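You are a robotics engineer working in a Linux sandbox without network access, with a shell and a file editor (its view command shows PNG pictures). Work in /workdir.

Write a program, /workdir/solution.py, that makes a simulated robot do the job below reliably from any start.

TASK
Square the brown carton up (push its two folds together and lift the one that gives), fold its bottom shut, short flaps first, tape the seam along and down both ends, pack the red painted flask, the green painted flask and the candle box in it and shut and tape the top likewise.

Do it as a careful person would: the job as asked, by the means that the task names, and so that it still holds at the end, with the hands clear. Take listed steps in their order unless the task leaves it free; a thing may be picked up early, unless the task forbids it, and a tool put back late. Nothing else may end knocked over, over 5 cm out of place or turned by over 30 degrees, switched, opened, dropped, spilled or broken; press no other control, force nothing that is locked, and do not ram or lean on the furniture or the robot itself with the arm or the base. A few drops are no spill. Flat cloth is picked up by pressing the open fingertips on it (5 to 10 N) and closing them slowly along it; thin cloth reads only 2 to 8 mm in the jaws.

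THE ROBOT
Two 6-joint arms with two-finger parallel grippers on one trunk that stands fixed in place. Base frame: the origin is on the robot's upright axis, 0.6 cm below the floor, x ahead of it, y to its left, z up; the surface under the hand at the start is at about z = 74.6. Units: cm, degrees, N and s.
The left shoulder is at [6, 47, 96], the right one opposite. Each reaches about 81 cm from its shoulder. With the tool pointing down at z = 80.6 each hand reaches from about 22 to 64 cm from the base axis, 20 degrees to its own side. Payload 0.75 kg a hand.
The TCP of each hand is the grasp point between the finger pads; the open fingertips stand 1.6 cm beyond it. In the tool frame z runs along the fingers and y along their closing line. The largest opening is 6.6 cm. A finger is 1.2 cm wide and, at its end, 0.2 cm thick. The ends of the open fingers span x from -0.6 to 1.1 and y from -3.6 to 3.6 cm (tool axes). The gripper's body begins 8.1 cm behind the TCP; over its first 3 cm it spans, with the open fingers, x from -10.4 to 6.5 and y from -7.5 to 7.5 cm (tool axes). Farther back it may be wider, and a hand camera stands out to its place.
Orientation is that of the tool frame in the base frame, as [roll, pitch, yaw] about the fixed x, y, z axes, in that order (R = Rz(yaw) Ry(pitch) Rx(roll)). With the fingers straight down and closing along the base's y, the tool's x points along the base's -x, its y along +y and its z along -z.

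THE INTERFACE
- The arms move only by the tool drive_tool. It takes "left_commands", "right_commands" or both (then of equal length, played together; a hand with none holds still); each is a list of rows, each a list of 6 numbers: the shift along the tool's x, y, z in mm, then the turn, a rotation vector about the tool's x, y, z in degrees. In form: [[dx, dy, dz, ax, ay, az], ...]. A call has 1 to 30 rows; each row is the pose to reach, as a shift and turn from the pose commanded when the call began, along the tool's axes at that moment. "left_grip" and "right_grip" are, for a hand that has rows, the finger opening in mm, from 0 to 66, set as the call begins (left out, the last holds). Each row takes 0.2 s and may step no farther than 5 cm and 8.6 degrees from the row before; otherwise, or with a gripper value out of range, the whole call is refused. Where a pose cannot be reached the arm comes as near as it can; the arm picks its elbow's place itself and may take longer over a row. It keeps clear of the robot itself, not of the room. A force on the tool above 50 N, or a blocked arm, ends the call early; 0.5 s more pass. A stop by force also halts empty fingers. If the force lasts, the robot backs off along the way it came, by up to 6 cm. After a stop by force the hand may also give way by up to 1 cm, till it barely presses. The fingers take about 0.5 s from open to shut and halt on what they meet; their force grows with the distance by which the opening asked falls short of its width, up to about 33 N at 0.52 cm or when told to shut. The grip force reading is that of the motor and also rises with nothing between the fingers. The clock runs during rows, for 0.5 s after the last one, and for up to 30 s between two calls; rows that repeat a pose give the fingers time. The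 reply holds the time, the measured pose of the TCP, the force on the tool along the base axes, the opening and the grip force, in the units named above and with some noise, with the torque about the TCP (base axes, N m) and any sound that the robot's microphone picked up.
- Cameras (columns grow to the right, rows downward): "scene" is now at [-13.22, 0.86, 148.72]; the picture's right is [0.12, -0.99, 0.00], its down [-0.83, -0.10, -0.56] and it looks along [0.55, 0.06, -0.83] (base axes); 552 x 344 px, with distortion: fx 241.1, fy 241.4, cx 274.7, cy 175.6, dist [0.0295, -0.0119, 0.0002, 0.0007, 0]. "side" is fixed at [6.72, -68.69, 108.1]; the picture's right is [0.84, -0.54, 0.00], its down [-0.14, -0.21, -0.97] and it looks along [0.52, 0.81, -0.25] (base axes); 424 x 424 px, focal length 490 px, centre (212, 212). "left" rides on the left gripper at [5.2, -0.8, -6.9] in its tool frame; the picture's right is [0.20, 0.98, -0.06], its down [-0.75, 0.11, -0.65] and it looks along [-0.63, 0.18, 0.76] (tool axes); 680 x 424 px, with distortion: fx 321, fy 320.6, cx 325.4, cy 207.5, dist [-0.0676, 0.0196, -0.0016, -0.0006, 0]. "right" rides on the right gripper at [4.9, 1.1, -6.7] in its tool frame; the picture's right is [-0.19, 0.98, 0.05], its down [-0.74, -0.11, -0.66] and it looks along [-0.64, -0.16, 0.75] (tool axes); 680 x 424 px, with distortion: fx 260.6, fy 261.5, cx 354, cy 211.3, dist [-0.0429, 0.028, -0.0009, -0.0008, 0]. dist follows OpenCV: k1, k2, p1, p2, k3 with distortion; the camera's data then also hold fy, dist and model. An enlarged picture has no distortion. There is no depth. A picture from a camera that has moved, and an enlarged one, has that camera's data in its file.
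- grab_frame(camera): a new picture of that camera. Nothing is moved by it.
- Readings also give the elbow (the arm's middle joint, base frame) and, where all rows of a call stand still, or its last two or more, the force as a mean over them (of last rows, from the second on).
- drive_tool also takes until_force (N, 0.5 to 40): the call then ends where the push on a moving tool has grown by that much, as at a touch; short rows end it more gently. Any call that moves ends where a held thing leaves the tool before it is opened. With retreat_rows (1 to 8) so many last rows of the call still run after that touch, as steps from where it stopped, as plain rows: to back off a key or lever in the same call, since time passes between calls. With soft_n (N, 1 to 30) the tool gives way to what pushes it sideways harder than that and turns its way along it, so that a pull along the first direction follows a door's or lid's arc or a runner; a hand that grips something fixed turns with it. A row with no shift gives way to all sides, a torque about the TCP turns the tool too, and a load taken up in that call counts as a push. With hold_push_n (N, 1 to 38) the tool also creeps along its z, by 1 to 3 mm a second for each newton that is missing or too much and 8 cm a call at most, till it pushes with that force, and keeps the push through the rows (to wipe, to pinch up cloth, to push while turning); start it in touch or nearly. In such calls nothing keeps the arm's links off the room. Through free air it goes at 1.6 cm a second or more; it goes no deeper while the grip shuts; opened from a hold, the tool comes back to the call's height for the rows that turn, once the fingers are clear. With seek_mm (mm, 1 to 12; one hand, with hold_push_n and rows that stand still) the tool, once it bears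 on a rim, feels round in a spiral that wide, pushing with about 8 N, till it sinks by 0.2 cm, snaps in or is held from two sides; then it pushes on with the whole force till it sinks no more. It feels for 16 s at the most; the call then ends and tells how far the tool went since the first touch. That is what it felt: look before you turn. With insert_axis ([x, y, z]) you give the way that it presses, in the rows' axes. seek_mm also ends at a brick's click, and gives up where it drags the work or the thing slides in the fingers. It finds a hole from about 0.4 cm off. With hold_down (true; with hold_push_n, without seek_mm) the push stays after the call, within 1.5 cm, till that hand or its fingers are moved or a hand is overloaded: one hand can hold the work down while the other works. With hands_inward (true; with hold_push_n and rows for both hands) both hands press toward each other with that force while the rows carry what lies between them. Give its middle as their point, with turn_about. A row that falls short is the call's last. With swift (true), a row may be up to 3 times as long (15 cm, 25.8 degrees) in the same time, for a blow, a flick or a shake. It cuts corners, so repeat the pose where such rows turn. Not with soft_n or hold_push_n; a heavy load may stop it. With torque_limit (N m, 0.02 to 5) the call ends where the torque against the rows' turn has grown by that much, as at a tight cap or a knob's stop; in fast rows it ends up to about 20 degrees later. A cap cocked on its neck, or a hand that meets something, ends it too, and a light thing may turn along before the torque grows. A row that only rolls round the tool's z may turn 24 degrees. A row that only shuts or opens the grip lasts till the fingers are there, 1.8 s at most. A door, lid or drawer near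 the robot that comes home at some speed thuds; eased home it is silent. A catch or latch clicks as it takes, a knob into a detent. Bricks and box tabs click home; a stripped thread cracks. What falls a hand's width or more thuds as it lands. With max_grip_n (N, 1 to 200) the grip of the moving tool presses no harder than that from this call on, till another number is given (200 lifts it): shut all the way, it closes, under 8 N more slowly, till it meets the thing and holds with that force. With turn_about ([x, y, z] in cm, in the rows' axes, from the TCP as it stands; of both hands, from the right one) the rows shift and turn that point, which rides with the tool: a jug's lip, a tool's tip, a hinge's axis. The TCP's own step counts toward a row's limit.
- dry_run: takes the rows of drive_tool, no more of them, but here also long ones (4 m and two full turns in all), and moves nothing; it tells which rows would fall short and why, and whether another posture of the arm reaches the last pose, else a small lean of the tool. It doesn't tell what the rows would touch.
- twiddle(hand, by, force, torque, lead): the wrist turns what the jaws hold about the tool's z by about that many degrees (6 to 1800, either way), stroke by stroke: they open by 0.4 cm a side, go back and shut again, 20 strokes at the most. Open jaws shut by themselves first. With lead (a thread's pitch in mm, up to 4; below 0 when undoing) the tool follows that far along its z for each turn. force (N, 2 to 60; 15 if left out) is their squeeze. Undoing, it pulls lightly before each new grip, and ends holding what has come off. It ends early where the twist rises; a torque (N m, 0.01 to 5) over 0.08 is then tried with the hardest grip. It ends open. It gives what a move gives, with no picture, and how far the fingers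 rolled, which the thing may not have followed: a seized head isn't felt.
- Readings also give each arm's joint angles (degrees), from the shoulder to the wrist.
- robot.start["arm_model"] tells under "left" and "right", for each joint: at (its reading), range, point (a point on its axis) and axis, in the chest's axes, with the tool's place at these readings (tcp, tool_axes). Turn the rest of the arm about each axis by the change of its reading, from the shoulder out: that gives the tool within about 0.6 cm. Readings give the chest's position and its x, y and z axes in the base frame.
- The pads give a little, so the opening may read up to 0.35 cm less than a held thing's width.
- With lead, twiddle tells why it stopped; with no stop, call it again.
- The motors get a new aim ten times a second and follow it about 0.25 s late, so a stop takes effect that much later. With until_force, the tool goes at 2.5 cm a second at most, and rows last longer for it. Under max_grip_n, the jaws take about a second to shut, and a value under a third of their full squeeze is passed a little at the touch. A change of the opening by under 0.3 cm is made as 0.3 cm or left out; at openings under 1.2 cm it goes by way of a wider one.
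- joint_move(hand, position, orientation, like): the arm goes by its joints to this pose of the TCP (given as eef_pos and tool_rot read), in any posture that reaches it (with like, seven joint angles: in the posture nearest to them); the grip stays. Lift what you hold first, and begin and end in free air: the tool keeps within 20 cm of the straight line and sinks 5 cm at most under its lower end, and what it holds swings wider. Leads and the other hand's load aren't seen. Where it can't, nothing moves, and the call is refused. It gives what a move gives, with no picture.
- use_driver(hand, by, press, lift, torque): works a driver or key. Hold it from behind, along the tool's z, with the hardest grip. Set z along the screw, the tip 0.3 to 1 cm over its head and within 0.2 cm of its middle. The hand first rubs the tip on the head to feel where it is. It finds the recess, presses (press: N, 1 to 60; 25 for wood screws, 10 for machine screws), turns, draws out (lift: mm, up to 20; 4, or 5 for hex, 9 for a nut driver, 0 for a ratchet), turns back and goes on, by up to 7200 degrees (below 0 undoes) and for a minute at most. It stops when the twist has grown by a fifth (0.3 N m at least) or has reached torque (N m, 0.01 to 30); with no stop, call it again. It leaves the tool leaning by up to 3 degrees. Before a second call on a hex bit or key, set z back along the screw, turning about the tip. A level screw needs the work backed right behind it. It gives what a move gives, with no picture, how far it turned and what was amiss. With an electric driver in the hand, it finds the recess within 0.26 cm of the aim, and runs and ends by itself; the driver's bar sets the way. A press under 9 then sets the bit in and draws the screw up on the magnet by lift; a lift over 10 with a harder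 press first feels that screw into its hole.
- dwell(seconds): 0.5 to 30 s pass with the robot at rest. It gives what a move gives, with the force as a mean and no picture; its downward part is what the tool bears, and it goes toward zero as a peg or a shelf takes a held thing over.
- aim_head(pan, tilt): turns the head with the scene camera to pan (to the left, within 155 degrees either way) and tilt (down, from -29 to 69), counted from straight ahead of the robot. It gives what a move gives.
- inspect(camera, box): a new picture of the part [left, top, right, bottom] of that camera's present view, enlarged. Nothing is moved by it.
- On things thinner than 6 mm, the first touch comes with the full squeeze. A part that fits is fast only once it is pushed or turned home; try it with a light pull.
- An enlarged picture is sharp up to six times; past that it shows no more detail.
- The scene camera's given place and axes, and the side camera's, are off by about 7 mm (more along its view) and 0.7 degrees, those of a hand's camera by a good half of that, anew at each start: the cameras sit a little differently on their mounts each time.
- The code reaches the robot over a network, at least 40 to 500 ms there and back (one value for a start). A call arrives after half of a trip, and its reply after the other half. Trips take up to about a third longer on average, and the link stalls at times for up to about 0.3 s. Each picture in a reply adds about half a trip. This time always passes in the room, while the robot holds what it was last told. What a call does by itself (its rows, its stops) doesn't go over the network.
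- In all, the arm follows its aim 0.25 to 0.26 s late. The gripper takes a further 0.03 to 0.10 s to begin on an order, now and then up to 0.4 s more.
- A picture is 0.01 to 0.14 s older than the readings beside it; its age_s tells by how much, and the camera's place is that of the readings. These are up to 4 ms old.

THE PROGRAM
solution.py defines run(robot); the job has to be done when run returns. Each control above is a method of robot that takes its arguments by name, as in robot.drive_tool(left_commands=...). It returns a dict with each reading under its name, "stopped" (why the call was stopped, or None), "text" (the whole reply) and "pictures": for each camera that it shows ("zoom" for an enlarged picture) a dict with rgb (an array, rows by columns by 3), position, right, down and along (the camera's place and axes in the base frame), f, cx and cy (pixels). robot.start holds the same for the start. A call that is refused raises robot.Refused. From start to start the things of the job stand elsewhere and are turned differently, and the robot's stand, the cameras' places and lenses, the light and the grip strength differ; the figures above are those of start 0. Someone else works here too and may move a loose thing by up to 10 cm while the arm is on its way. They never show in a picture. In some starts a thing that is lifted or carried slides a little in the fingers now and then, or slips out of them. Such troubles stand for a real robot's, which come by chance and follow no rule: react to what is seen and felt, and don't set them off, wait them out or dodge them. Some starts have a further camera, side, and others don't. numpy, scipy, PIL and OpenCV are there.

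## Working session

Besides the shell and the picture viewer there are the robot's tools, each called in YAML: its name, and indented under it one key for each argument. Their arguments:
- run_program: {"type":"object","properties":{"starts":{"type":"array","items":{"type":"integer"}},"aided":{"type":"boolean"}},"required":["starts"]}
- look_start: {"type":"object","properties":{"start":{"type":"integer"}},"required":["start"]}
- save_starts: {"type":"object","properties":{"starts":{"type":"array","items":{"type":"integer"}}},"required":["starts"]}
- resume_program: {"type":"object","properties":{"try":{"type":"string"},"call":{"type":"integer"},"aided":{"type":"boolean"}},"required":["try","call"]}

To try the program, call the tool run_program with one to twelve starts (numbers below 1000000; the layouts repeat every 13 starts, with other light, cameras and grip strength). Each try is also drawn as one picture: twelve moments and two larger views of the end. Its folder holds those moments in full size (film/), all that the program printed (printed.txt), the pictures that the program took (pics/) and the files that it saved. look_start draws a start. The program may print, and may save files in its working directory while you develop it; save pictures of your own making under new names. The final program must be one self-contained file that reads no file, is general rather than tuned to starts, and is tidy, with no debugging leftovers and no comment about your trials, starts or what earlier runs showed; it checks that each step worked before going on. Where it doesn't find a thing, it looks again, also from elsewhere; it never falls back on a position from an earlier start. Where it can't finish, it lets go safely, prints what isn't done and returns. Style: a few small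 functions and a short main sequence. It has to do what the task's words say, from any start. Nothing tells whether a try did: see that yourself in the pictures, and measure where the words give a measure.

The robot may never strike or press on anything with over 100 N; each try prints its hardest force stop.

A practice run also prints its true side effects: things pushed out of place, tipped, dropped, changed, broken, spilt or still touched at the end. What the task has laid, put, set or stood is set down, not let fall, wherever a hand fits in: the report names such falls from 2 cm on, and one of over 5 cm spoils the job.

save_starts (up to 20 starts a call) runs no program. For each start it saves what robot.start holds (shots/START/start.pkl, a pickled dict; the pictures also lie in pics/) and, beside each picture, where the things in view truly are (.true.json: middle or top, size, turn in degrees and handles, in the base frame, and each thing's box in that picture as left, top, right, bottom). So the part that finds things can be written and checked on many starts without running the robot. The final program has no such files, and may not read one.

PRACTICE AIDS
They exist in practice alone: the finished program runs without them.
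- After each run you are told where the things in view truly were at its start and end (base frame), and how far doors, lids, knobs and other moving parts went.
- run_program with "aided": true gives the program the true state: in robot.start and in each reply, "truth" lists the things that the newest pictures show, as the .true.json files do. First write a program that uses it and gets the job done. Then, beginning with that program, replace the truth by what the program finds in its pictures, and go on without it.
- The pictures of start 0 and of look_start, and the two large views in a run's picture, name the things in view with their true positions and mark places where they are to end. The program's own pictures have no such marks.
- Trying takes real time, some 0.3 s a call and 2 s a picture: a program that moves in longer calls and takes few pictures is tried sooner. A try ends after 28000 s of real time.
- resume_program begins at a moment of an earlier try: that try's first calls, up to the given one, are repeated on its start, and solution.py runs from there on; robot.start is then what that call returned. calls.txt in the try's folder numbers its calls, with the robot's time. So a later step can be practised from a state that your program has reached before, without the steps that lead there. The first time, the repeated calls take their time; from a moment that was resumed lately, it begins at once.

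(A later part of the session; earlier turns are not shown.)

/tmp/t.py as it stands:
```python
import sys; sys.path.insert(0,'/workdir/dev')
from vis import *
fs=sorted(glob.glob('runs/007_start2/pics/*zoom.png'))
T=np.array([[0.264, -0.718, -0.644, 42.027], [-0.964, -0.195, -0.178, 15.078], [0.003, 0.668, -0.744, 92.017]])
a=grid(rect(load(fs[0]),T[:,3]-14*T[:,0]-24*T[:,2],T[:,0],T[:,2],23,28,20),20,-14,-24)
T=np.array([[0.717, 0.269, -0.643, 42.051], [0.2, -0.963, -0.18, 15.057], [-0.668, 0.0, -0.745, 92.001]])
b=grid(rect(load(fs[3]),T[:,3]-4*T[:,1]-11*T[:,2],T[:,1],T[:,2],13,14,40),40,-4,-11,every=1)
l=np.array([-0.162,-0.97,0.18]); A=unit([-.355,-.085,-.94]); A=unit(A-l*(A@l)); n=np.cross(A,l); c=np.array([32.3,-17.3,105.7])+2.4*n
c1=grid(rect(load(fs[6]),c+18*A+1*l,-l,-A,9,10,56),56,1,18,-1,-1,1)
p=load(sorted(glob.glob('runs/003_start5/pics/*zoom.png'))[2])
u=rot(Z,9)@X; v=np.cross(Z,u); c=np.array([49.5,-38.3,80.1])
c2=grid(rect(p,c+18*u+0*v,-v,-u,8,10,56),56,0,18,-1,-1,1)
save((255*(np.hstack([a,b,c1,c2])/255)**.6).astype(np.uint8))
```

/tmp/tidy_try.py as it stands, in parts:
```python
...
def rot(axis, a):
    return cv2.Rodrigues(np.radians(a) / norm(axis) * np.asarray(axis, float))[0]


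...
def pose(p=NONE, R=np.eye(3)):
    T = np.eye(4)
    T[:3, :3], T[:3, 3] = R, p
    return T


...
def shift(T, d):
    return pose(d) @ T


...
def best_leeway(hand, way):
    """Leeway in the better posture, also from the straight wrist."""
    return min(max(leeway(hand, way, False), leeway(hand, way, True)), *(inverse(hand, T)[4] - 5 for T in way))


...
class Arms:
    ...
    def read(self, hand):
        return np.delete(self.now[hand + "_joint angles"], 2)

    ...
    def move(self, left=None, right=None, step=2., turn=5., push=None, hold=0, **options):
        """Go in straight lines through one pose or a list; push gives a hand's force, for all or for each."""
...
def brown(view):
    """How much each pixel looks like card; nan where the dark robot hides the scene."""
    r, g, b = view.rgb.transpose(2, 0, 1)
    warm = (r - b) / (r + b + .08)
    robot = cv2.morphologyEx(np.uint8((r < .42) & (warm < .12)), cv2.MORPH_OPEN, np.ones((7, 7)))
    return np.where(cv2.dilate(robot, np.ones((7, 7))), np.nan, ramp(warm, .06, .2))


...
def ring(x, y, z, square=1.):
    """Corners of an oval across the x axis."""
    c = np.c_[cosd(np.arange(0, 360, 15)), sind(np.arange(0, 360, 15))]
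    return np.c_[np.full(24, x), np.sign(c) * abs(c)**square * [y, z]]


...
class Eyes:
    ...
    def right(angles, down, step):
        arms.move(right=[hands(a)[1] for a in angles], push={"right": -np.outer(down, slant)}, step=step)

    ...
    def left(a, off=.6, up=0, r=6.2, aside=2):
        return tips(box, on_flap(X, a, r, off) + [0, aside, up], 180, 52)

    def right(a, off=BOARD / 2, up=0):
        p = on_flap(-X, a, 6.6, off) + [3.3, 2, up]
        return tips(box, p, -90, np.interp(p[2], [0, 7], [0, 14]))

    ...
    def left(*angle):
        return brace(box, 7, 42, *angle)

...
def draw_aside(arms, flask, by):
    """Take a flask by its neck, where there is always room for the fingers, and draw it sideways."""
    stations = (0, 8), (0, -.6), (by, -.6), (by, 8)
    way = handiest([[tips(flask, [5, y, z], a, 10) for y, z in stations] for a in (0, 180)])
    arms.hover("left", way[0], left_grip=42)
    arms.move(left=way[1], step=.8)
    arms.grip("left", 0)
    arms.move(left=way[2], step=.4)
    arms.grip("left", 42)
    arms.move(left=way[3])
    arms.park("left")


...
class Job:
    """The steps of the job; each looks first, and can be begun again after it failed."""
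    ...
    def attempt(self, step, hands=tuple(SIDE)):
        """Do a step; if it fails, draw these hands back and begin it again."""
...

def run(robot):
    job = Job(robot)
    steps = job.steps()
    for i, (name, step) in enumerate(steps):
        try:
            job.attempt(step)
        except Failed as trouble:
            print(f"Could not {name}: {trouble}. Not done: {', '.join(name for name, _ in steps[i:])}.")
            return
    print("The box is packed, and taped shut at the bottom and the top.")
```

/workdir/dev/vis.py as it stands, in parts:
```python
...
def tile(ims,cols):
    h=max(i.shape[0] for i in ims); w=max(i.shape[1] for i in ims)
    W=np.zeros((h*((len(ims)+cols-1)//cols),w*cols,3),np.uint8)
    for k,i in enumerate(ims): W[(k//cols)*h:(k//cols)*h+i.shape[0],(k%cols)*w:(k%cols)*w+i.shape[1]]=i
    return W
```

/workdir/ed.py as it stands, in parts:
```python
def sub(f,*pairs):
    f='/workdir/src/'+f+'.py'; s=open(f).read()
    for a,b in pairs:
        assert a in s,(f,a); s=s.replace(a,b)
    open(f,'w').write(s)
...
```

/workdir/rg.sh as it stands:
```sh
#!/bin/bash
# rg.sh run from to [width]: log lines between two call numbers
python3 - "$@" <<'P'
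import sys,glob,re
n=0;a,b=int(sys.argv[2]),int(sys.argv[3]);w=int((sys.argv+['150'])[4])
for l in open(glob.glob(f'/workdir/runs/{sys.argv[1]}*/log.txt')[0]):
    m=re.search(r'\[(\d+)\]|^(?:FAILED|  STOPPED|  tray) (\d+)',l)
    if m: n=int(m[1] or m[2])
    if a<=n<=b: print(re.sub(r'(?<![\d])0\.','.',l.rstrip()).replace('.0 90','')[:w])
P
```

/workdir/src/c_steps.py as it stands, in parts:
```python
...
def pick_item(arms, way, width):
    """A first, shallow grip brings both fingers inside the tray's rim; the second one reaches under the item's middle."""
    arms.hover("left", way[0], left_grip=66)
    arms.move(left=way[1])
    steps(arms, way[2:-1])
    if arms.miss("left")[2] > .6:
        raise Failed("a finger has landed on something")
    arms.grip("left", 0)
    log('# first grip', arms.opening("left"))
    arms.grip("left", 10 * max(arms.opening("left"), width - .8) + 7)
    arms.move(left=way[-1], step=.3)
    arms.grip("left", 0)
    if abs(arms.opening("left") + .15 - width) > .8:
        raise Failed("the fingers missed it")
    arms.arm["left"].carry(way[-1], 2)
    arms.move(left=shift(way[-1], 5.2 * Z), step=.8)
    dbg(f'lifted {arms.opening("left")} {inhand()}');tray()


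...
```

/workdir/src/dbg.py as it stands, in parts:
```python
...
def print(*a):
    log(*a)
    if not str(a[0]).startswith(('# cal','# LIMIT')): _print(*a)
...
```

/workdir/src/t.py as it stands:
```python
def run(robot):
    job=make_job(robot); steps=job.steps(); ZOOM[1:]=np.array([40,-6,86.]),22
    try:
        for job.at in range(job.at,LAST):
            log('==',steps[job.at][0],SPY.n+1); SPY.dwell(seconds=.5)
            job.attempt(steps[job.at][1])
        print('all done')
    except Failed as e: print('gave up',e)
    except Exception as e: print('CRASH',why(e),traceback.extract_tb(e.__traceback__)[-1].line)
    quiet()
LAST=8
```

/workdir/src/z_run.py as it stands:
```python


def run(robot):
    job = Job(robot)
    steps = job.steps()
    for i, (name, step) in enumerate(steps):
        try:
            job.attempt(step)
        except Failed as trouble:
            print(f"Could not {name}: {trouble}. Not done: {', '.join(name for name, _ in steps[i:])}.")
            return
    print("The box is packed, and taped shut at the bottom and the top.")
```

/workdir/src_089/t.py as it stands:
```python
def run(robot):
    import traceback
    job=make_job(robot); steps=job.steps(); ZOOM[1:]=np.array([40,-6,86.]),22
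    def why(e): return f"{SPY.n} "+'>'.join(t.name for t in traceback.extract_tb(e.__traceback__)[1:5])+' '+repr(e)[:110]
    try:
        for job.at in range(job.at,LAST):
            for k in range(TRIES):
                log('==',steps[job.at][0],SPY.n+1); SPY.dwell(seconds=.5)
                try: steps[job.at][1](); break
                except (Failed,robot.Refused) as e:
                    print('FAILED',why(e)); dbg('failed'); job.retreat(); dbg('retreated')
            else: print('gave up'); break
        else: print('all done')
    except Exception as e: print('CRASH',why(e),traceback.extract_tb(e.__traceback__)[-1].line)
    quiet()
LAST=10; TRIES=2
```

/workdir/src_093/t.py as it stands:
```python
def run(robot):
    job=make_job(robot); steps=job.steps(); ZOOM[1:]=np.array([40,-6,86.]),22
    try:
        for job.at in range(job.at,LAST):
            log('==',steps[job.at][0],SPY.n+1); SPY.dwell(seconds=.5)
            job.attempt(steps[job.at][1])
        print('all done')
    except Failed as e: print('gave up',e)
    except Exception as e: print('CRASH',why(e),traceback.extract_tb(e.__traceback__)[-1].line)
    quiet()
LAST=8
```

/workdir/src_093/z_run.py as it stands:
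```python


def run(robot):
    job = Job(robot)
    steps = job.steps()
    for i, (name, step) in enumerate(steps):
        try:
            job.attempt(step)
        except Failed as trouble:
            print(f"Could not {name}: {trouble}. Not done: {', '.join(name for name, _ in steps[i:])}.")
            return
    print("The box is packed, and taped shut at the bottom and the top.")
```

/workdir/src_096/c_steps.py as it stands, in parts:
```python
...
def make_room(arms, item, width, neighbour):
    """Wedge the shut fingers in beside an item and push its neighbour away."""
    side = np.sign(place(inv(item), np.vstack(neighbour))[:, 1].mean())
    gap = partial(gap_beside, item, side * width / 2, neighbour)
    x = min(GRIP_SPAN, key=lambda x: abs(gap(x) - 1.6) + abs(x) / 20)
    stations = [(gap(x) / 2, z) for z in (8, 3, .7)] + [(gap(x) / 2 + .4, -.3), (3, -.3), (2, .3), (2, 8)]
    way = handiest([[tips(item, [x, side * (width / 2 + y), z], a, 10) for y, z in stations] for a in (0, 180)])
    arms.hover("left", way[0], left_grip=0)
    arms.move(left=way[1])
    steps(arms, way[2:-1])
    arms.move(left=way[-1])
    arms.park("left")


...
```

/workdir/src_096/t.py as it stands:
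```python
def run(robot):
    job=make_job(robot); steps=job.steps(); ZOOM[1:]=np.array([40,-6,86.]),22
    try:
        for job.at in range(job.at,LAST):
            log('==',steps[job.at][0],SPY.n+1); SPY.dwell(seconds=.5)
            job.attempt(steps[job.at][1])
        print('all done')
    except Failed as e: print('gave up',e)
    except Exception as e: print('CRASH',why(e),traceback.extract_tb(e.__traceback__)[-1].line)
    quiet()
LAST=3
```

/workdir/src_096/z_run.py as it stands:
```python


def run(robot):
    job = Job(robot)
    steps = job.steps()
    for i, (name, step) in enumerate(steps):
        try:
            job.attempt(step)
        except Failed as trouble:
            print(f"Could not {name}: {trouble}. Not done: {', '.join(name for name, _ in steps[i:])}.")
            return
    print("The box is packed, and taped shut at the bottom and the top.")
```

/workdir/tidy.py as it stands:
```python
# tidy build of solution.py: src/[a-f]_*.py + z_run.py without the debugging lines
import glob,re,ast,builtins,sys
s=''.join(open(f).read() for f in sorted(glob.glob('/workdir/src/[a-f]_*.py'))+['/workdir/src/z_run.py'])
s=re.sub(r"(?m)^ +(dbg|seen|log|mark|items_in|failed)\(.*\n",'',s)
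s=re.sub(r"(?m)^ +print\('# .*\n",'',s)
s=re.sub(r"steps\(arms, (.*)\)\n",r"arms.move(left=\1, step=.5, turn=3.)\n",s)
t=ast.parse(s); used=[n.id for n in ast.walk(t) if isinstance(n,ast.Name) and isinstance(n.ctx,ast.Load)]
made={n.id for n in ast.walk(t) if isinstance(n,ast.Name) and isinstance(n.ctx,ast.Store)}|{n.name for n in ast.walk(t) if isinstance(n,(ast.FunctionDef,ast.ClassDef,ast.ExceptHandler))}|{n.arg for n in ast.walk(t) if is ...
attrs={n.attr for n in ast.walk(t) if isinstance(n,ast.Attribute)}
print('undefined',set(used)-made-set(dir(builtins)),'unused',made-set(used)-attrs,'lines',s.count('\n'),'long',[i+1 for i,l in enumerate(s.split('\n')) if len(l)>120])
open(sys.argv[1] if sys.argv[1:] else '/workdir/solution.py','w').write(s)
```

```bash
cd /workdir && cp -r src src_107; for n in 106 109 22 24 26 20; do echo "$n $(grep -h "# gaps\|# first grip\|FAILED.*pick\|# neck" runs/107_start$n/log.txt | sed -E 's/# gaps//; s/# first grip/g/; s/FAILED.*/F/; s/(\.[0-9])[0-9]{3,}/\1/' | tr '\n' '|')"; done; grep "  tray" runs/107_start109/log.txt | grep -o "tray [0-9]*\| o [^;]*" | tr -d '\n'; echo; grep -A1 "^spun" runs/107_start*/log.txt | cut -c15-100; ./rg.sh 107_start109 484 530 110 | grep -v "^# box\|^roll\|^  p\|^# gun"; ./rg.sh 107_start20 214 250 150 | grep -v "^# box\|^# gun"
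```

```text
106  1.6,3.0|g 5.69| 9.0,9.0|g 5.69| 9.0,9.0|g 4.42|
109  3.4,9.0|g 5.59| 1.0,6.7|# neck 1.98 1.6| 1.3,7.0|g 5.54| 9.0,9.0|g 4.35|
22  1.0,1.5|# neck 1.83 -2.2| 1.4,2.9|g 5.3| 9.0,9.0|g 5.28| 9.0,9.0|g 4.49|
24  1.8,2.6|# neck 1.91 2.2| 1.8,3.9|g 4.92| 9.0,9.0|g 5.21| 9.0,9.0|g 4.65|
26  1.9,8.1|g 6.16| 1.2,7.5|# neck 2.17 1.4| 2.7,9.0|g 6.16| 9.0,9.0|g 4.45|
20  1.7,7.5|# neck 2.0 0.9| 2.5,8.2|g 5.48| 1.2,6.9|# neck 2.02 -1.4| 2.7,8.3|g 5.75| 9.0,9.0|g 4.7|
tray 280 o 52.1,26.0,75.7 -92 t0tray 288 o 51.2,26.1,75.7 -92 t0tray 319 o 49.7,26.7,75.7 -93 t0tray 332 o 48.8,26.8,75.7 -93 t0tray 340 o 48.6,26.9,75.7 -93 t0tray 370tray 378 o 48.6,26.8,75.7 -93 t0
106/log.txt:spun [268] C 46.6,-7.8,87.1 61.0 90 l-0.3,-0.4,0.0 r0.5,-0.2,0.2  
106/log.txt-# box [272] 40.1,-4.1,91.7 -120 (91,92,90,90) s0.74
106/log.txt:spun [277] C 37.7,-11.4,87.1 -25.0 90 t0,0,0,0 l-0.3,-0.4,0.1 r0.8,-0.4,0.
106/log.txt-# box [281] 41.3,-4.7,91.7 154 (93,90,92,90) s0.89
106/log.txt:spun [285] C 36.3,-10.5,87.1 -35.0 90 t0,0,1,0 l0.0,-0.2,-0.2 r-0.1,-0.2,-
106/log.txt-# box [289] 41.0,-4.5,91.7 145 (93,90,91,90) s0.83

106/log.txt:spun [624] C 37.2,-2.1,79.7 72.0 90 l-0.3,0.1,-0.3 r1.0,-0.6,-0.0  
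106/log.txt-# box [628] 44.7,-4.6,84.3 -109 (87,93,90,90) s0.91
106/log.txt:spun [633] C 42.2,4.2,79.7 -13.0 90 l-0.5,-0.1,-0.4 r1.3,-0.9,-0.1 
106/log.txt-# box [637] 40.8,-3.6,84.3 166 (89,89,90,90) s0.79
106/log.txt:spun [641] C 44.5,3.5,79.7 -33.0 90 l-0.8,-0.6,-0.0 r-0.3,0.1,-0.1 
106/log.txt-# box [645] 40.5,-3.3,84.3 147 (89,90,90,90) s0.83
cut [487] l-.1,-.1,.2 r.1,.0,-.1 slip -.1,-.4,-.3 -3 g2.19  snap
  STOPPED 490 stopped in row 13 (right hand): the held thing left the tool; the commanded pose is now the meas
FAILED 490 shut>put_back>put_back>hover>fly stopped in row 13 (right hand): the held thing left the tool; the 
failed [491] r-.0,-.1,4.4 slip 1.4,-3.1,-8.9 19 g.0  thud
== tape 504
# tape gun [506] 51.3,-41.8,77.9 27 () s.94
# confirm -.0,-.0 .93
roll 12,-5,60 0 felt -.4,.0,.0 miss -.6,-.0,.7 F -4.8 [216] C 45.4,.8,85.3 145 l.1,.1,.1 r.5,-.3,.7 slip .3,-.6,.2 -7 g2.3  rip rip
cut [222] t0,0,0,1 l.1,-.1,.0 r.1,.1,.1 slip .3,-.3,.2 -7 g2.3  snap
  STOPPED 228 stopped in row 1 (right hand): the force on the tool passed its limit at 50 N (the readings are from after the stop); the commande
FAILED 228 shut>put_back>put_back>grip>drive stopped in row 1 (right hand): the force on the tool passed its limit
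failed [229] r.6,.3,.4
== tape 243
# tape gun [245] 48.5,-36.3,76.2 29 () s.94
# confirm .0,.0 .96
```

```bash
cd /workdir && cat > /tmp/e1.py <<'EOF'
exec(open('/workdir/ed.py').read())
sub('c_steps',('stations = (0, 8), (0, -.6), (by, -.6), (by, 8)','stations = (0, 8), (0, -.6), (0, .6), (by, .6), (by, -.5), (by, 8)'),
('arms.move(left=way[2], step=.4)','arms.move(left=way[2:-1], step=.4)'),('    arms.move(left=way[3])\n','    arms.move(left=way[-1])\n'))
EOF
python3 /tmp/e1.py; python3 tidy.py /tmp/tidy_try.py; awk 'length>120{print NR": "$0}' /tmp/tidy_try.py; grep -n "== pack the green" runs/107_start109/log.txt; sed -i 's/^LAST=8/LAST=6/' src/t.py
```

```text
undefined set() unused {'_', 'g', '__init__', 'run'} lines 1411 long [511, 614, 800, 950, 951, 1020]
511:     body = np.vstack([ring(*r) for r in ((-1.1, 2.6, 1.45, .7), (2.2, 2.6, 1.45, .7), (3.2, 2.3, 1.3, .8), (4.1, 1, .9))])
614:         scatter = np.r_[3, 3, 3, .01, .01, 5, [.7] * 6, np.tile([.8, .4, .4, 2.5, 2.5, 2.5, .35, .35, .5, .35, .35, .35], 2)]
800:     arms.move(left=shift(left(95, up=3, r=5, aside=-1), 9 * box[:3, 0]), right=right(90), push={"right": -6 * Z}, step=1.2)
950:     approach = [shift(tube @ grip @ pose(-back * Z, rot(X, -dip)), up * Z) for back, dip, up in ((8, 28, 10), (8, 28, 0), (3, 22, 0))]
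951:     roll = max((pose(R=rot(Z, a)) for a in (0, 180)), key=lambda roll: best_leeway("right", [T @ grip @ roll for T in way]))
1020:     """A first, shallow grip brings both fingers inside the tray's rim; the second one reaches under the item's middle."""
86:== pack the green flask 305
```

```bash
cd /workdir && cat > /tmp/e1.py <<'EOF'
exec(open('/workdir/ed.py').read())
sub('b_vision',
('''    body = np.vstack([ring(*r) for r in ((-1.1, 2.6, 1.45, .7), (2.2, 2.6, 1.45, .7), (3.2, 2.3, 1.3, .8), (4.1, 1, .9))])
''','''    body = np.vstack([ring(-1.1, 2.6, 1.45, .7), ring(2.2, 2.6, 1.45, .7), ring(3.2, 2.3, 1.3, .8), ring(4.1, 1, .9)])
'''),
('''        scatter = np.r_[3, 3, 3, .01, .01, 5, [.7] * 6, np.tile([.8, .4, .4, 2.5, 2.5, 2.5, .35, .35, .5, .35, .35, .35], 2)]
''','''        of_arm = [.8, .4, .4, 2.5, 2.5, 2.5, .35, .35, .5, .35, .35, .35]
        scatter = np.r_[3, 3, 3, .01, .01, 5, [.7] * 6, of_arm, of_arm]
'''),
('r, g, b = view.rgb.transpose','r, _, b = view.rgb.transpose'))
sub('c_steps',
('''    arms.move(left=shift(left(95, up=3, r=5, aside=-1), 9 * box[:3, 0]), right=right(90), push={"right": -6 * Z}, step=1.2)
''','''    arms.move(shift(left(95, up=3, r=5, aside=-1), 9 * box[:3, 0]), right(90), push={"right": -6 * Z}, step=1.2)
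'''),
('''up * Z) for back, dip, up in ((8, 28, 10), (8, 28, 0), (3, 22, 0))]
    roll = max((pose(R=rot(Z, a)) for a in (0, 180)), key=lambda roll: best_leeway("right", [T @ grip @ roll for T in way]))
''','''up * Z)
                for back, dip, up in ((8, 28, 10), (8, 28, 0), (3, 22, 0))]
    roll = max(pose(), pose(R=rot(Z, 180)), key=lambda roll: best_leeway("right", [T @ grip @ roll for T in way]))
'''),
('''A first, shallow grip brings both fingers inside the tray's rim; the second one reaches under the item's middle.''','''A shallow grip brings both fingers inside the tray's rim; a second one reaches under the item's middle.'''))
open('/workdir/src/z_run.py','w').write('''

def run(robot):
    try:
        job = Job(robot)
    except robot.Refused as trouble:
        print(f"Could not begin: {trouble}. Nothing is done.")
        return
    steps = job.steps()
    for i, (name, step) in enumerate(steps):
        try:
            job.attempt(step)
        except Failed as trouble:
            print(f"Could not {name}: {trouble}. Not done: {', '.join(name for name, _ in steps[i:])}.")
            return
    print("The box is packed, and taped shut at the bottom and the top.")
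''')
EOF
python3 /tmp/e1.py; python3 tidy.py /tmp/tidy_try.py; ./mk.sh src/t.py 107_start109 305
```

```text
undefined set() unused {'__init__', 'run', '_'} lines 1417 long []
```

resume_program:
  try: "107_start109"
  call: 305
  aided: true

```text
start 109: the program ran to its end; ended at 803 s after 59 calls; force stops 0; side effects: none; picture: runs/108_start109/film.png
truly, at the start (base frame, cm): brown carton middle [47.4, 0.3, 75.0], turned -85.0 degrees; red painted flask middle [43.1, 28.6, 76.9], turned 75.0 degrees; brown carton inside top [43.5, 0.0, 82.7], turned -85.0 degrees; green painted flask middle [51.6, 26.0, 76.9], turned 78.0 degrees; candle box middle [60.5, 27.0, 76.8], turned -13.0 degrees; brown carton back bottom flap middle [40.5, -15.4, 75.9], turned to 0.0 degrees (shut 90.0, open 0.0); brown carton right bottom flap middle [41.1, -17.8, 75.3], turned to -0.0 degrees (shut 90.0, open 0.0); brown carton front bottom flap middle [39.1, -0.4, 75.0], turned to 0.0 degrees (shut 90.0, open 0.0); brown carton left bottom flap middle [39.2, 2.1, 75.7], turned to 0.0 degrees (shut 90.0, open 0.0); brown carton back wall middle [48.8, -14.6, 75.9], turned to 178.0 degrees (shut 90.0, open 0.0); order tray middle [52.5, 26.0, 75.7], turned -92.0 degrees; brown carton right wall middle [49.1, -17.1, 75.3], turned to 2.0 degrees (shut 90.0, open 0.0); brown carton left wall middle [47.2, 2.8, 75.7], turned to 2.0 degrees (shut 90.0, open 0.0); brown carton back top flap middle [57.2, -13.8, 75.9], turned to 0.0 degrees (shut 90.0, open 0.0); brown carton left top flap middle [55.1, 3.6, 75.7], turned to 0.0 degrees (shut 90.0, open 0.0); brown carton front top flap middle [55.8, 1.1, 75.0], turned to 0.0 degrees (shut 90.0,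 open 0.0)
truly, at the end (base frame, cm): brown carton middle [45.5, 3.7, 79.6], turned -36.0 degrees; red painted flask middle [46.4, -5.8, 77.1], turned 60.0 degrees; green painted flask middle [40.5, -2.0, 77.0], turned 61.0 degrees; order tray middle [50.5, 26.2, 75.7], turned -92.0 degrees; brown carton left top flap middle [32.9, 3.2, 87.6], turned to -1.4 degrees (shut 90.0, open 0.0); brown carton front top flap middle [45.5, 3.7, 88.0], turned to -0.1 degrees (shut 90.0, open 0.0)
truly, parts that move: brown carton back bottom flap turns from 90 (shut) to 0 (open) degrees: 0 at the start, -3.1 to 90.3 on the way, 90.1 at the end; brown carton right bottom flap turns from 90 (shut) to 0 (open) degrees: -0 at the start, -0.1 to 105.6 on the way, 89.8 at the end; brown carton front bottom flap turns from 90 (shut) to 0 (open) degrees: 0 at the start, 0 to 90.5 on the way, 90.1 at the end; brown carton left bottom flap turns from 90 (shut) to 0 (open) degrees: 0 at the start, 0 to 96.7 on the way, 89.8 at the end; brown carton back wall turns from 90 (shut) to 0 (open) degrees: 178 at the start, 45 to 178 on the way, 92.3 at the end; brown carton right wall turns from 90 (shut) to 0 (open) degrees: 2 at the start, 2 to 135 on the way, 87.7 at the end; brown carton left wall turns from 90 (shut) to 0 (open) degrees: 2 at the start, 2 to 135 on the way, 87.7 at the end; brown carton back top flap turns from 90 (shut) to 0 (open) degrees: 0 at the start, -100.4 to 4 on the way, -51.6 at the end
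all done
```

```bash
cd /workdir && grep -h "# gaps\|# neck\|  tray" runs/108*/log.txt | cut -c1-130; sed -i 's/^LAST=6/LAST=8/' src/t.py
```

```text
# gaps 1.0,6.7
# neck 1.96 1.6770338624021093
  tray 323 c 58.9,27.0,76.8 -14 t0; g 48.6,26.6,77.0 79 t1; o 50.7,26.1,75.7 -92 t0; r 46.4,-5.9,77.1 60 t0; miss -0.2,0.0,-0.3
# gaps 2.6,8.2
  tray 336 c 58.9,27.1,76.8 -14 t0; g 47.5,26.8,76.9 83 t0; miss 0.1,0.2,-0.2
  tray 345 c 58.8,27.1,76.8 -14 t0; g 47.1,26.9,82.0 82 t0; o 50.5,26.2,75.7 -92 t0; miss 0.0,0.0,-0.5
```

```bash
cd /workdir && python3 tidy.py && cp solution.py sol_109.py && cp -r src src_109
```

```text
undefined set() unused {'run', '_', '__init__'} lines 1417 long []
```

run_program:
  starts: [111,112,114,115,116,117,118,119,120,121,122,123]

```text
start 111: the program ran to its end; ended at 1944 s after 704 calls; force stops 0; side effects: none; picture: runs/109_start111/film.png
truly, at the start (base frame, cm): brown carton middle [39.1, -0.7, 73.3], turned -103.0 degrees; red painted flask middle [29.8, 24.0, 75.2], turned 99.0 degrees; brown carton inside top [35.2, 0.2, 81.0], turned -103.0 degrees; green painted flask middle [37.6, 24.7, 75.2], turned -76.0 degrees; candle box middle [44.9, 27.3, 75.1], turned 88.0 degrees; brown carton back wall middle [35.8, -15.3, 74.2], turned to 178.0 degrees (shut 90.0, open 0.0); brown carton back bottom flap middle [27.7, -13.5, 74.2], turned to 0.0 degrees (shut 90.0, open 0.0); brown carton front bottom flap middle [30.9, 1.1, 73.3], turned to 0.0 degrees (shut 90.0, open 0.0); brown carton left wall middle [39.6, 1.8, 74.0], turned to 2.0 degrees (shut 90.0, open 0.0); brown carton right wall middle [35.3, -17.8, 73.6], turned to 2.0 degrees (shut 90.0, open 0.0); brown carton left bottom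 flap middle [31.8, 3.5, 74.0], turned to 0.0 degrees (shut 90.0, open 0.0); brown carton right bottom flap middle [27.5, -16.0, 73.6], turned to -0.0 degrees (shut 90.0, open 0.0); brown carton back top flap middle [44.0, -17.1, 74.2], turned to 0.0 degrees (shut 90.0, open 0.0); brown carton front top flap middle [47.3, -2.5, 73.3], turned to 0.0 degrees (shut 90.0, open 0.0); brown carton left top flap middle [47.4, 0.0, 74.0], turned to 0.0 degrees (shut 90.0, open 0.0); brown carton right top flap middle [43.1, -19.5, 73.6], turned to -0.0 degrees (shut 90.0, open 0.0)
truly, at the end (base frame, cm): brown carton middle [45.0, 2.4, 77.9], turned -36.0 degrees; red painted flask middle [34.8, -0.7, 75.5], turned 59.0 degrees; brown carton inside top [40.4, -3.8, 73.9], turned -36.0 degrees; green painted flask middle [41.4, -4.6, 75.3], turned -125.0 degrees; candle box middle [38.8, -3.0, 78.4], turned 61.0 degrees; red tape gun middle [47.1, -36.2, 76.0], turned 34.0 degrees; order tray middle [35.9, 25.7, 73.9], turned -81.0 degrees; checked cloth middle [53.1, 54.8, 75.2], its own corners [[59.8, 55.4, 76.2], [59.7, 47.8, 73.3], [60.0, 49.8, 76.0], [47.5, 64.9, 73.2]], 22% lying open; brown carton back top flap middle [38.6, -7.2, 82.4], turned to 90.3 degrees (shut 90.0, open 0.0); brown carton back wall middle [36.3, -10.3, 77.9], turned to 92.0 degrees (shut 90.0, open 0.0); brown carton right top flap middle [45.7, -7.8, 82.1], turned to 90.0 degrees (shut 90.0, open 0.0)
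truly, parts that move: brown carton back wall turns from 90 (shut) to 0 (open) degrees: 178 at the start, 45 to 178 on the way, 92 at the end; brown carton back bottom flap turns from 90 (shut) to 0 (open) degrees: 0 at the start, -1.8 to 90.3 on the way, 90 at the end; brown carton front bottom flap turns from 90 (shut) to 0 (open) degrees: 0 at the start, -0.9 to 90.4 on the way, 90 at the end; brown carton left wall turns from 90 (shut) to 0 (open) degrees: 2 at the start, 2 to 135 on the way, 88 at the end; brown carton right wall turns from 90 (shut) to 0 (open) degrees: 2 at the start, 2 to 135 on the way, 88 at the end; brown carton left bottom flap turns from 90 (shut) to 0 (open) degrees: 0 at the start, 0 to 97.5 on the way, 89.7 at the end; brown carton right bottom flap turns from 90 (shut) to 0 (open) degrees: -0 at the start, -0.1 to 108.4 on the way, 89.7 at the end; brown carton back top flap turns from 90 (shut) to 0 (open) degrees: 0 at the start, -0.5 to 90.4 on the way, 90.3 at the end
The box is packed, and taped shut at the bottom and the top.

start 112: the program ran to its end; ended at 1096 s after 445 calls; force stops 0; side effects: none; picture: runs/109_start112/film.png
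truly, at the start (base frame, cm): brown carton middle [47.0, -7.4, 74.0], turned -95.0 degrees; red painted flask middle [42.3, 24.7, 76.0], turned 86.0 degrees; brown carton inside top [43.0, -7.0, 81.7], turned -95.0 degrees; green painted flask middle [50.5, 26.2, 76.0], turned -99.0 degrees; candle box middle [59.6, 25.7, 75.9], turned 111.0 degrees; order tray middle [51.3, 25.8, 74.7], turned -90.0 degrees; brown carton left bottom flap middle [39.2, -4.2, 74.7], turned to 0.0 degrees (shut 90.0, open 0.0); brown carton front bottom flap middle [38.6, -6.7, 74.0], turned to 0.0 degrees (shut 90.0, open 0.0); brown carton back bottom flap middle [37.4, -21.6, 74.9], turned to 0.0 degrees (shut 90.0, open 0.0); brown carton left wall middle [47.2, -4.9, 74.7], turned to 2.0 degrees (shut 90.0, open 0.0); brown carton right bottom flap middle [37.5, -24.1, 74.3], turned to -0.0 degrees (shut 90.0, open 0.0); brown carton back wall middle [45.7, -22.3, 74.9], turned to 178.0 degrees (shut 90.0, open 0.0); brown carton right wall middle [45.5, -24.8, 74.3], turned to 2.0 degrees (shut 90.0, open 0.0); brown carton left top flap middle [55.2, -5.6, 74.7], turned to 0.0 degrees (shut 90.0, open 0.0); brown carton front top flap middle [55.3, -8.1, 74.0], turned to 0.0 degrees (shut 90.0, open 0.0); brown carton back top flap middle [54.1, -23.0, 74.9], turned to 0.0 degrees (shut 90.0, open 0.0)
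truly, at the end (base frame, cm): brown carton middle [44.5, 4.6, 78.6], turned -33.0 degrees; red painted flask middle [45.9, -5.7, 76.2], turned 57.0 degrees; brown carton inside top [40.3, -1.8, 74.6], turned -33.0 degrees; green painted flask middle [39.7, -1.7, 76.1], turned -124.0 degrees; candle box middle [42.4, -3.0, 79.4], turned 50.0 degrees; red tape gun middle [49.3, -42.4, 76.8], turned 49.0 degrees; order tray middle [51.2, 25.2, 74.7], turned -91.0 degrees; brown carton back top flap middle [38.3, -5.2, 83.1], turned to 90.3 degrees (shut 90.0, open 0.0); brown carton back wall middle [36.2, -8.4, 78.6], turned to 90.7 degrees (shut 90.0, open 0.0)
truly, parts that move: brown carton left bottom flap turns from 90 (shut) to 0 (open) degrees: 0 at the start, 0 to 94.9 on the way, 89.7 at the end; brown carton front bottom flap turns from 90 (shut) to 0 (open) degrees: 0 at the start, -1 to 90.6 on the way, 90 at the end; brown carton back bottom flap turns from 90 (shut) to 0 (open) degrees: 0 at the start, -1.8 to 90.3 on the way, 90 at the end; brown carton left wall turns from 90 (shut) to 0 (open) degrees: 2 at the start, 2 to 135 on the way, 89.3 at the end; brown carton right bottom flap turns from 90 (shut) to 0 (open) degrees: -0 at the start, -0 to 107.2 on the way, 89.7 at the end; brown carton back wall turns from 90 (shut) to 0 (open) degrees: 178 at the start, 45 to 178 on the way, 90.7 at the end; brown carton right wall turns from 90 (shut) to 0 (open) degrees: 2 at the start, 2 to 135 on the way, 89.3 at the end; brown carton left top flap turns from 90 (shut) to 0 (open) degrees: 0 at the start, -1.4 to 106.6 on the way, 90 at the end
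The box is packed, and taped shut at the bottom and the top.

start 114: the program ran to its end; ended at 1069 s after 448 calls; force stops 1, the hardest at 50 N; side effects: none; picture: runs/109_start114/film.png
truly, at the start (base frame, cm): brown carton middle [41.9, -7.1, 73.8], turned -88.0 degrees; red painted flask middle [36.4, 18.4, 75.8], turned 90.0 degrees; brown carton inside top [38.0, -7.3, 81.5], turned -88.0 degrees; green painted flask middle [45.3, 17.8, 75.8], turned -101.0 degrees; candle box middle [54.1, 17.4, 75.6], turned 82.0 degrees; order tray middle [45.1, 18.8, 74.5], turned -93.0 degrees; brown carton left bottom flap middle [33.9, -4.9, 74.5], turned to 0.0 degrees (shut 90.0, open 0.0); brown carton front bottom flap middle [33.6, -7.4, 73.8], turned to 0.0 degrees (shut 90.0, open 0.0); brown carton back bottom flap middle [34.1, -22.4, 74.7], turned to 0.0 degrees (shut 90.0, open 0.0); brown carton left wall middle [41.9, -4.6, 74.5], turned to 2.0 degrees (shut 90.0, open 0.0); brown carton back wall middle [42.5, -22.1, 74.7], turned to 178.0 degrees (shut 90.0, open 0.0); brown carton right bottom flap middle [34.6, -24.9, 74.1], turned to -0.0 degrees (shut 90.0, open 0.0); brown carton right wall middle [42.6, -24.6, 74.1], turned to 2.0 degrees (shut 90.0, open 0.0); brown carton left top flap middle [49.8, -4.3, 74.5], turned to 0.0 degrees (shut 90.0, open 0.0); brown carton front top flap middle [50.3, -6.8, 73.8], turned to 0.0 degrees (shut 90.0, open 0.0); brown carton back top flap middle [50.9, -21.8, 74.7], turned to 0.0 degrees (shut 90.0, open 0.0)
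truly, at the end (base frame, cm): brown carton middle [43.8, 3.1, 78.4], turned -33.0 degrees; red painted flask middle [45.4, -6.4, 76.0], turned 54.0 degrees; brown carton inside top [39.7, -3.3, 74.4], turned -33.0 degrees; green painted flask middle [39.1, -2.9, 75.7], turned -129.0 degrees; candle box middle [42.1, -4.5, 79.0], turned 54.0 degrees; red tape gun middle [42.5, -45.1, 76.5], turned 49.0 degrees; order tray middle [45.5, 18.0, 74.5], turned -96.0 degrees; brown carton back top flap middle [37.6, -6.6, 82.9], turned to 90.3 degrees (shut 90.0, open 0.0); brown carton back wall middle [35.5, -9.8, 78.4], turned to 90.1 degrees (shut 90.0, open 0.0); brown carton right top flap middle [45.0, -6.8, 82.6], turned to 90.0 degrees (shut 90.0, open 0.0)
truly, parts that move: brown carton left bottom flap turns from 90 (shut) to 0 (open) degrees: 0 at the start, 0 to 94.6 on the way, 89.7 at the end; brown carton front bottom flap turns from 90 (shut) to 0 (open) degrees: 0 at the start, -0.7 to 90.6 on the way, 90 at the end; brown carton back bottom flap turns from 90 (shut) to 0 (open) degrees: 0 at the start, -1.9 to 90.3 on the way, 90 at the end; brown carton left wall turns from 90 (shut) to 0 (open) degrees: 2 at the start, 2 to 135 on the way, 89.9 at the end; brown carton back wall turns from 90 (shut) to 0 (open) degrees: 178 at the start, 45 to 178 on the way, 90.1 at the end; brown carton right bottom flap turns from 90 (shut) to 0 (open) degrees: -0 at the start, -0.1 to 108 on the way, 89.7 at the end; brown carton right wall turns from 90 (shut) to 0 (open) degrees: 2 at the start, 2 to 135 on the way, 89.9 at the end; brown carton left top flap turns from 90 (shut) to 0 (open) degrees: 0 at the start, -0.6 to 107.3 on the way, 90 at the end
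The box is packed, and taped shut at the bottom and the top.

start 115: the program ran to its end; ended at 1158 s after 450 calls; force stops 0; side effects: order tray was pushed out of place; picture: runs/109_start115/film.png
truly, at the start (base frame, cm): brown carton middle [39.8, -2.1, 74.1], turned -57.0 degrees; red painted flask middle [42.8, 31.7, 76.0], turned 88.0 degrees; brown carton inside top [36.4, -4.2, 81.7], turned -57.0 degrees; green painted flask middle [34.8, 27.8, 76.0], turned 94.0 degrees; candle box middle [49.9, 33.0, 76.0], turned 89.0 degrees; order tray middle [42.7, 29.9, 74.7], turned -87.0 degrees; brown carton left bottom flap middle [31.7, -4.3, 74.7], turned to 0.0 degrees (shut 90.0, open 0.0); checked cloth middle [56.2, 57.1, 75.9], its own corners [[63.0, 57.8, 77.0], [62.9, 50.2, 74.0], [63.2, 52.2, 76.8], [50.5, 67.2, 74.0]], 22% lying open; brown carton front bottom flap middle [32.7, -6.6, 74.1], turned to 0.0 degrees (shut 90.0, open 0.0); brown carton left wall middle [38.4, 0.0, 74.7], turned to 2.0 degrees (shut 90.0, open 0.0); brown carton left top flap middle [45.1, 4.3, 74.7], turned to 0.0 degrees (shut 90.0, open 0.0); brown carton back bottom flap middle [40.7, -19.3, 75.0], turned to 0.0 degrees (shut 90.0, open 0.0); brown carton front top flap middle [46.8, 2.4, 74.1], turned to 0.0 degrees (shut 90.0, open 0.0); brown carton back wall middle [47.8, -14.8, 75.0], turned to 178.0 degrees (shut 90.0, open 0.0); brown carton right bottom flap middle [42.4, -21.2, 74.3], turned to -0.0 degrees (shut 90.0, open 0.0); brown carton back top flap middle [54.9, -10.2, 75.0], turned to 0.0 degrees (shut 90.0, open 0.0)
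truly, at the end (base frame, cm): brown carton middle [43.5, 3.7, 78.6], turned -35.0 degrees; red painted flask middle [44.5, -6.0, 76.2], turned -120.0 degrees; brown carton inside top [39.1, -2.6, 74.7], turned -35.0 degrees; green painted flask middle [39.8, -1.8, 76.2], turned -125.0 degrees; candle box middle [41.0, -4.1, 79.2], turned -126.0 degrees; red tape gun middle [46.2, -33.7, 76.8], turned 2.0 degrees; order tray middle [39.7, 20.1, 74.7], turned -135.0 degrees; brown carton back top flap middle [37.2, -6.0, 83.2], turned to 90.3 degrees (shut 90.0, open 0.0); brown carton back wall middle [35.1, -9.1, 78.6], turned to 91.9 degrees (shut 90.0, open 0.0); checked cloth middle [56.2, 57.1, 75.9], its own corners [[63.0, 57.8, 77.0], [62.9, 50.2, 74.0], [63.2, 52.2, 76.8], [50.5, 67.2, 74.0]], 22% lying open; brown carton right top flap middle [44.4, -6.5, 82.8], turned to 90.0 degrees (shut 90.0, open 0.0)
truly, parts that move: brown carton left bottom flap turns from 90 (shut) to 0 (open) degrees: 0 at the start, 0 to 94.8 on the way, 89.7 at the end; brown carton front bottom flap turns from 90 (shut) to 0 (open) degrees: 0 at the start, -1.1 to 90.5 on the way, 90 at the end; brown carton left wall turns from 90 (shut) to 0 (open) degrees: 2 at the start, 2 to 135 on the way, 88.1 at the end; brown carton left top flap turns from 90 (shut) to 0 (open) degrees: 0 at the start, 0 to 108.9 on the way, 90 at the end; brown carton back bottom flap turns from 90 (shut) to 0 (open) degrees: 0 at the start, -1.8 to 90.3 on the way, 90 at the end; brown carton front top flap turns from 90 (shut) to 0 (open) degrees: 0 at the start, -2.7 to 90.5 on the way, 90.3 at the end; brown carton back wall turns from 90 (shut) to 0 (open) degrees: 178 at the start, 45 to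 178 on the way, 91.9 at the end; brown carton right bottom flap turns from 90 (shut) to 0 (open) degrees: -0 at the start, -0.1 to 108.7 on the way, 89.7 at the end
The box is packed, and taped shut at the bottom and the top.

start 116: the program ran to its end; ended at 530 s after 174 calls; force stops 0; side effects: none; picture: runs/109_start116/film.png
truly, at the start (base frame, cm): brown carton middle [44.7, -6.1, 73.2], turned -109.0 degrees; red painted flask middle [39.6, 21.5, 75.0], turned 97.0 degrees; brown carton inside top [41.0, -4.8, 80.8], turned -109.0 degrees; green painted flask middle [48.5, 21.8, 75.0], turned -93.0 degrees; candle box middle [56.3, 21.0, 74.9], turned 81.0 degrees; brown carton back wall middle [39.7, -20.2, 74.1], turned to 178.0 degrees (shut 90.0, open 0.0); brown carton back bottom flap middle [31.8, -17.4, 74.1], turned to 0.0 degrees (shut 90.0, open 0.0); order tray middle [47.0, 22.2, 73.8], turned -90.0 degrees; brown carton left wall middle [45.6, -3.7, 73.8], turned to 2.0 degrees (shut 90.0, open 0.0); brown carton front bottom flap middle [36.8, -3.3, 73.2], turned to 0.0 degrees (shut 90.0, open 0.0); brown carton back top flap middle [47.7, -23.0, 74.1], turned to 0.0 degrees (shut 90.0, open 0.0); brown carton left bottom flap middle [38.0, -1.1, 73.8], turned to 0.0 degrees (shut 90.0, open 0.0); brown carton front top flap middle [52.6, -8.9, 73.2], turned to 0.0 degrees (shut 90.0, open 0.0); brown carton left top flap middle [53.1, -6.4, 73.8], turned to 0.0 degrees (shut 90.0, open 0.0); red tape gun middle [44.5, -45.8, 75.9], turned -10.0 degrees; leaflet middle [76.8, -13.4, 86.3], turned -92.0 degrees
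truly, at the end (base frame, cm): brown carton middle [32.9, -11.3, 73.2], turned -92.0 degrees; red painted flask middle [39.6, 21.5, 75.0], turned 97.0 degrees; brown carton inside top [28.9, -11.2, 80.8], turned -92.0 degrees; green painted flask middle [48.5, 21.8, 75.0], turned -93.0 degrees; candle box middle [56.3, 21.0, 74.9], turned 81.0 degrees; brown carton right wall middle [32.6, -21.2, 80.9], turned to 92.3 degrees (shut 90.0, open 0.0); brown carton right top flap middle [40.6, -21.4, 80.9], turned to -0.0 degrees (shut 90.0, open 0.0); brown carton right bottom flap middle [24.6, -21.0, 80.9], turned to -0.0 degrees (shut 90.0, open 0.0); brown carton back wall middle [32.9, -10.7, 88.5], turned to 87.7 degrees (shut 90.0, open 0.0); red tape gun middle [44.5, -45.8, 75.9], turned -10.0 degrees; brown carton back top flap middle [41.3, -10.9, 88.5], turned to 0.3 degrees (shut 90.0, open 0.0); brown carton back bottom flap middle [24.5, -10.5, 88.6], turned to -0.6 degrees (shut 90.0, open 0.0); order tray middle [47.0, 22.2, 73.8], turned -90.0 degrees
truly, parts that move: brown carton back wall turns from 90 (shut) to 0 (open) degrees: 178 at the start, 45 to 178 on the way, 87.7 at the end; brown carton back bottom flap turns from 90 (shut) to 0 (open) degrees: 0 at the start, -1.3 to 0.5 on the way, -0.6 at the end; brown carton left wall turns from 90 (shut) to 0 (open) degrees: 2 at the start, 2 to 135 on the way, 92.3 at the end; brown carton front bottom flap turns from 90 (shut) to 0 (open) degrees: 0 at the start, 0 to 0.5 on the way, 0.5 at the end; brown carton back top flap turns from 90 (shut) to 0 (open) degrees: 0 at the start, 0 to 0.3 on the way, 0.3 at the end; brown carton left bottom flap turns from 90 (shut) to 0 (open) degrees: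 0 at the start, 0 to 0.4 on the way, 0.4 at the end; brown carton front top flap turns from 90 (shut) to 0 (open) degrees: 0 at the start, 0 to 0.6 on the way, 0.6 at the end; brown carton left top flap turns from 90 (shut) to 0 (open) degrees: 0 at the start, 0 to 0 on the way, 0 at the end
Could not square it up: the place is out of reach. Not done: square it up, shut and tape the bottom, turn it over, pack the red flask, pack the green flask, pack the candle box, shut and tape the top.

start 117: the program ran to its end; ended at 926 s after 362 calls; force stops 0; side effects: none; picture: runs/109_start117/film.png
truly, at the start (base frame, cm): brown carton middle [48.3, -3.1, 74.8], turned -82.0 degrees; red painted flask middle [40.6, 32.4, 76.7], turned 63.0 degrees; brown carton inside top [44.4, -3.6, 82.4], turned -82.0 degrees; green painted flask middle [48.3, 29.0, 76.7], turned 78.0 degrees; candle box middle [54.5, 25.6, 76.5], turned 77.0 degrees; order tray middle [47.8, 27.6, 75.4], turned -113.0 degrees; brown carton left bottom flap middle [40.1, -1.6, 75.4], turned to 0.0 degrees (shut 90.0, open 0.0); brown carton front bottom flap middle [40.0, -4.2, 74.8], turned to 0.0 degrees (shut 90.0, open 0.0); brown carton back bottom flap middle [42.0, -19.0, 75.7], turned to 0.0 degrees (shut 90.0, open 0.0); brown carton left wall middle [48.0, -0.6, 75.4], turned to 2.0 degrees (shut 90.0, open 0.0); brown carton right bottom flap middle [42.8, -21.5, 75.0], turned to -0.0 degrees (shut 90.0, open 0.0); brown carton back wall middle [50.3, -17.9, 75.7], turned to 178.0 degrees (shut 90.0, open 0.0); brown carton right wall middle [50.7, -20.4, 75.0], turned to 2.0 degrees (shut 90.0, open 0.0); brown carton left top flap middle [55.9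, 0.5, 75.4], turned to 0.0 degrees (shut 90.0, open 0.0); brown carton front top flap middle [56.6, -1.9, 74.8], turned to 0.0 degrees (shut 90.0, open 0.0)
truly, at the end (base frame, cm): brown carton middle [46.2, 3.0, 79.3], turned -34.0 degrees; red painted flask middle [46.9, -7.0, 76.9], turned 57.0 degrees; brown carton inside top [41.9, -3.3, 75.4], turned -34.0 degrees; green painted flask middle [50.2, 17.1, 77.8], turned 68.0 degrees; candle box middle [55.1, 25.3, 76.5], turned 78.0 degrees; brown carton back top flap middle [35.8, -12.1, 86.3], turned to -51.3 degrees (shut 90.0, open 0.0); red tape gun middle [52.7, -40.4, 77.5], turned -40.0 degrees; order tray middle [48.1, 27.2, 75.4], turned -112.0 degrees; brown carton right top flap middle [50.3, -9.1, 87.3], turned to 0.0 degrees (shut 90.0, open 0.0); brown carton back wall middle [37.5, -9.7, 79.3], turned to 89.8 degrees (shut 90.0, open 0.0); brown carton left top flap middle [33.4, 2.4, 87.3], turned to -0.0 degrees (shut 90.0, open 0.0); brown carton front top flap middle [46.2, 3.0, 87.7], turned to -0.7 degrees (shut 90.0, open 0.0)
truly, parts that move: brown carton left bottom flap turns from 90 (shut) to 0 (open) degrees: 0 at the start, 0 to 95.9 on the way, 89.8 at the end; brown carton front bottom flap turns from 90 (shut) to 0 (open) degrees: 0 at the start, -2.1 to 90.4 on the way, 90.1 at the end; brown carton back bottom flap turns from 90 (shut) to 0 (open) degrees: 0 at the start, -2.1 to 90.3 on the way, 90.1 at the end; brown carton left wall turns from 90 (shut) to 0 (open) degrees: 2 at the start, 2 to 135 on the way, 90.2 at the end; brown carton right bottom flap turns from 90 (shut) to 0 (open) degrees: -0 at the start, -0 to 108.1 on the way, 89.8 at the end; brown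 carton back wall turns from 90 (shut) to 0 (open) degrees: 178 at the start, 45 to 178 on the way, 89.8 at the end; brown carton right wall turns from 90 (shut) to 0 (open) degrees: 2 at the start, 2 to 135 on the way, 90.2 at the end; brown carton left top flap turns from 90 (shut) to 0 (open) degrees: 0 at the start, 0 to 0 on the way, -0 at the end
Could not pack the green flask: the green flask is not to be seen. Not done: pack the green flask, pack the candle box, shut and tape the top.

start 118: the program ran to its end; ended at 1128 s after 437 calls; force stops 0; side effects: none; picture: runs/109_start118/film.png
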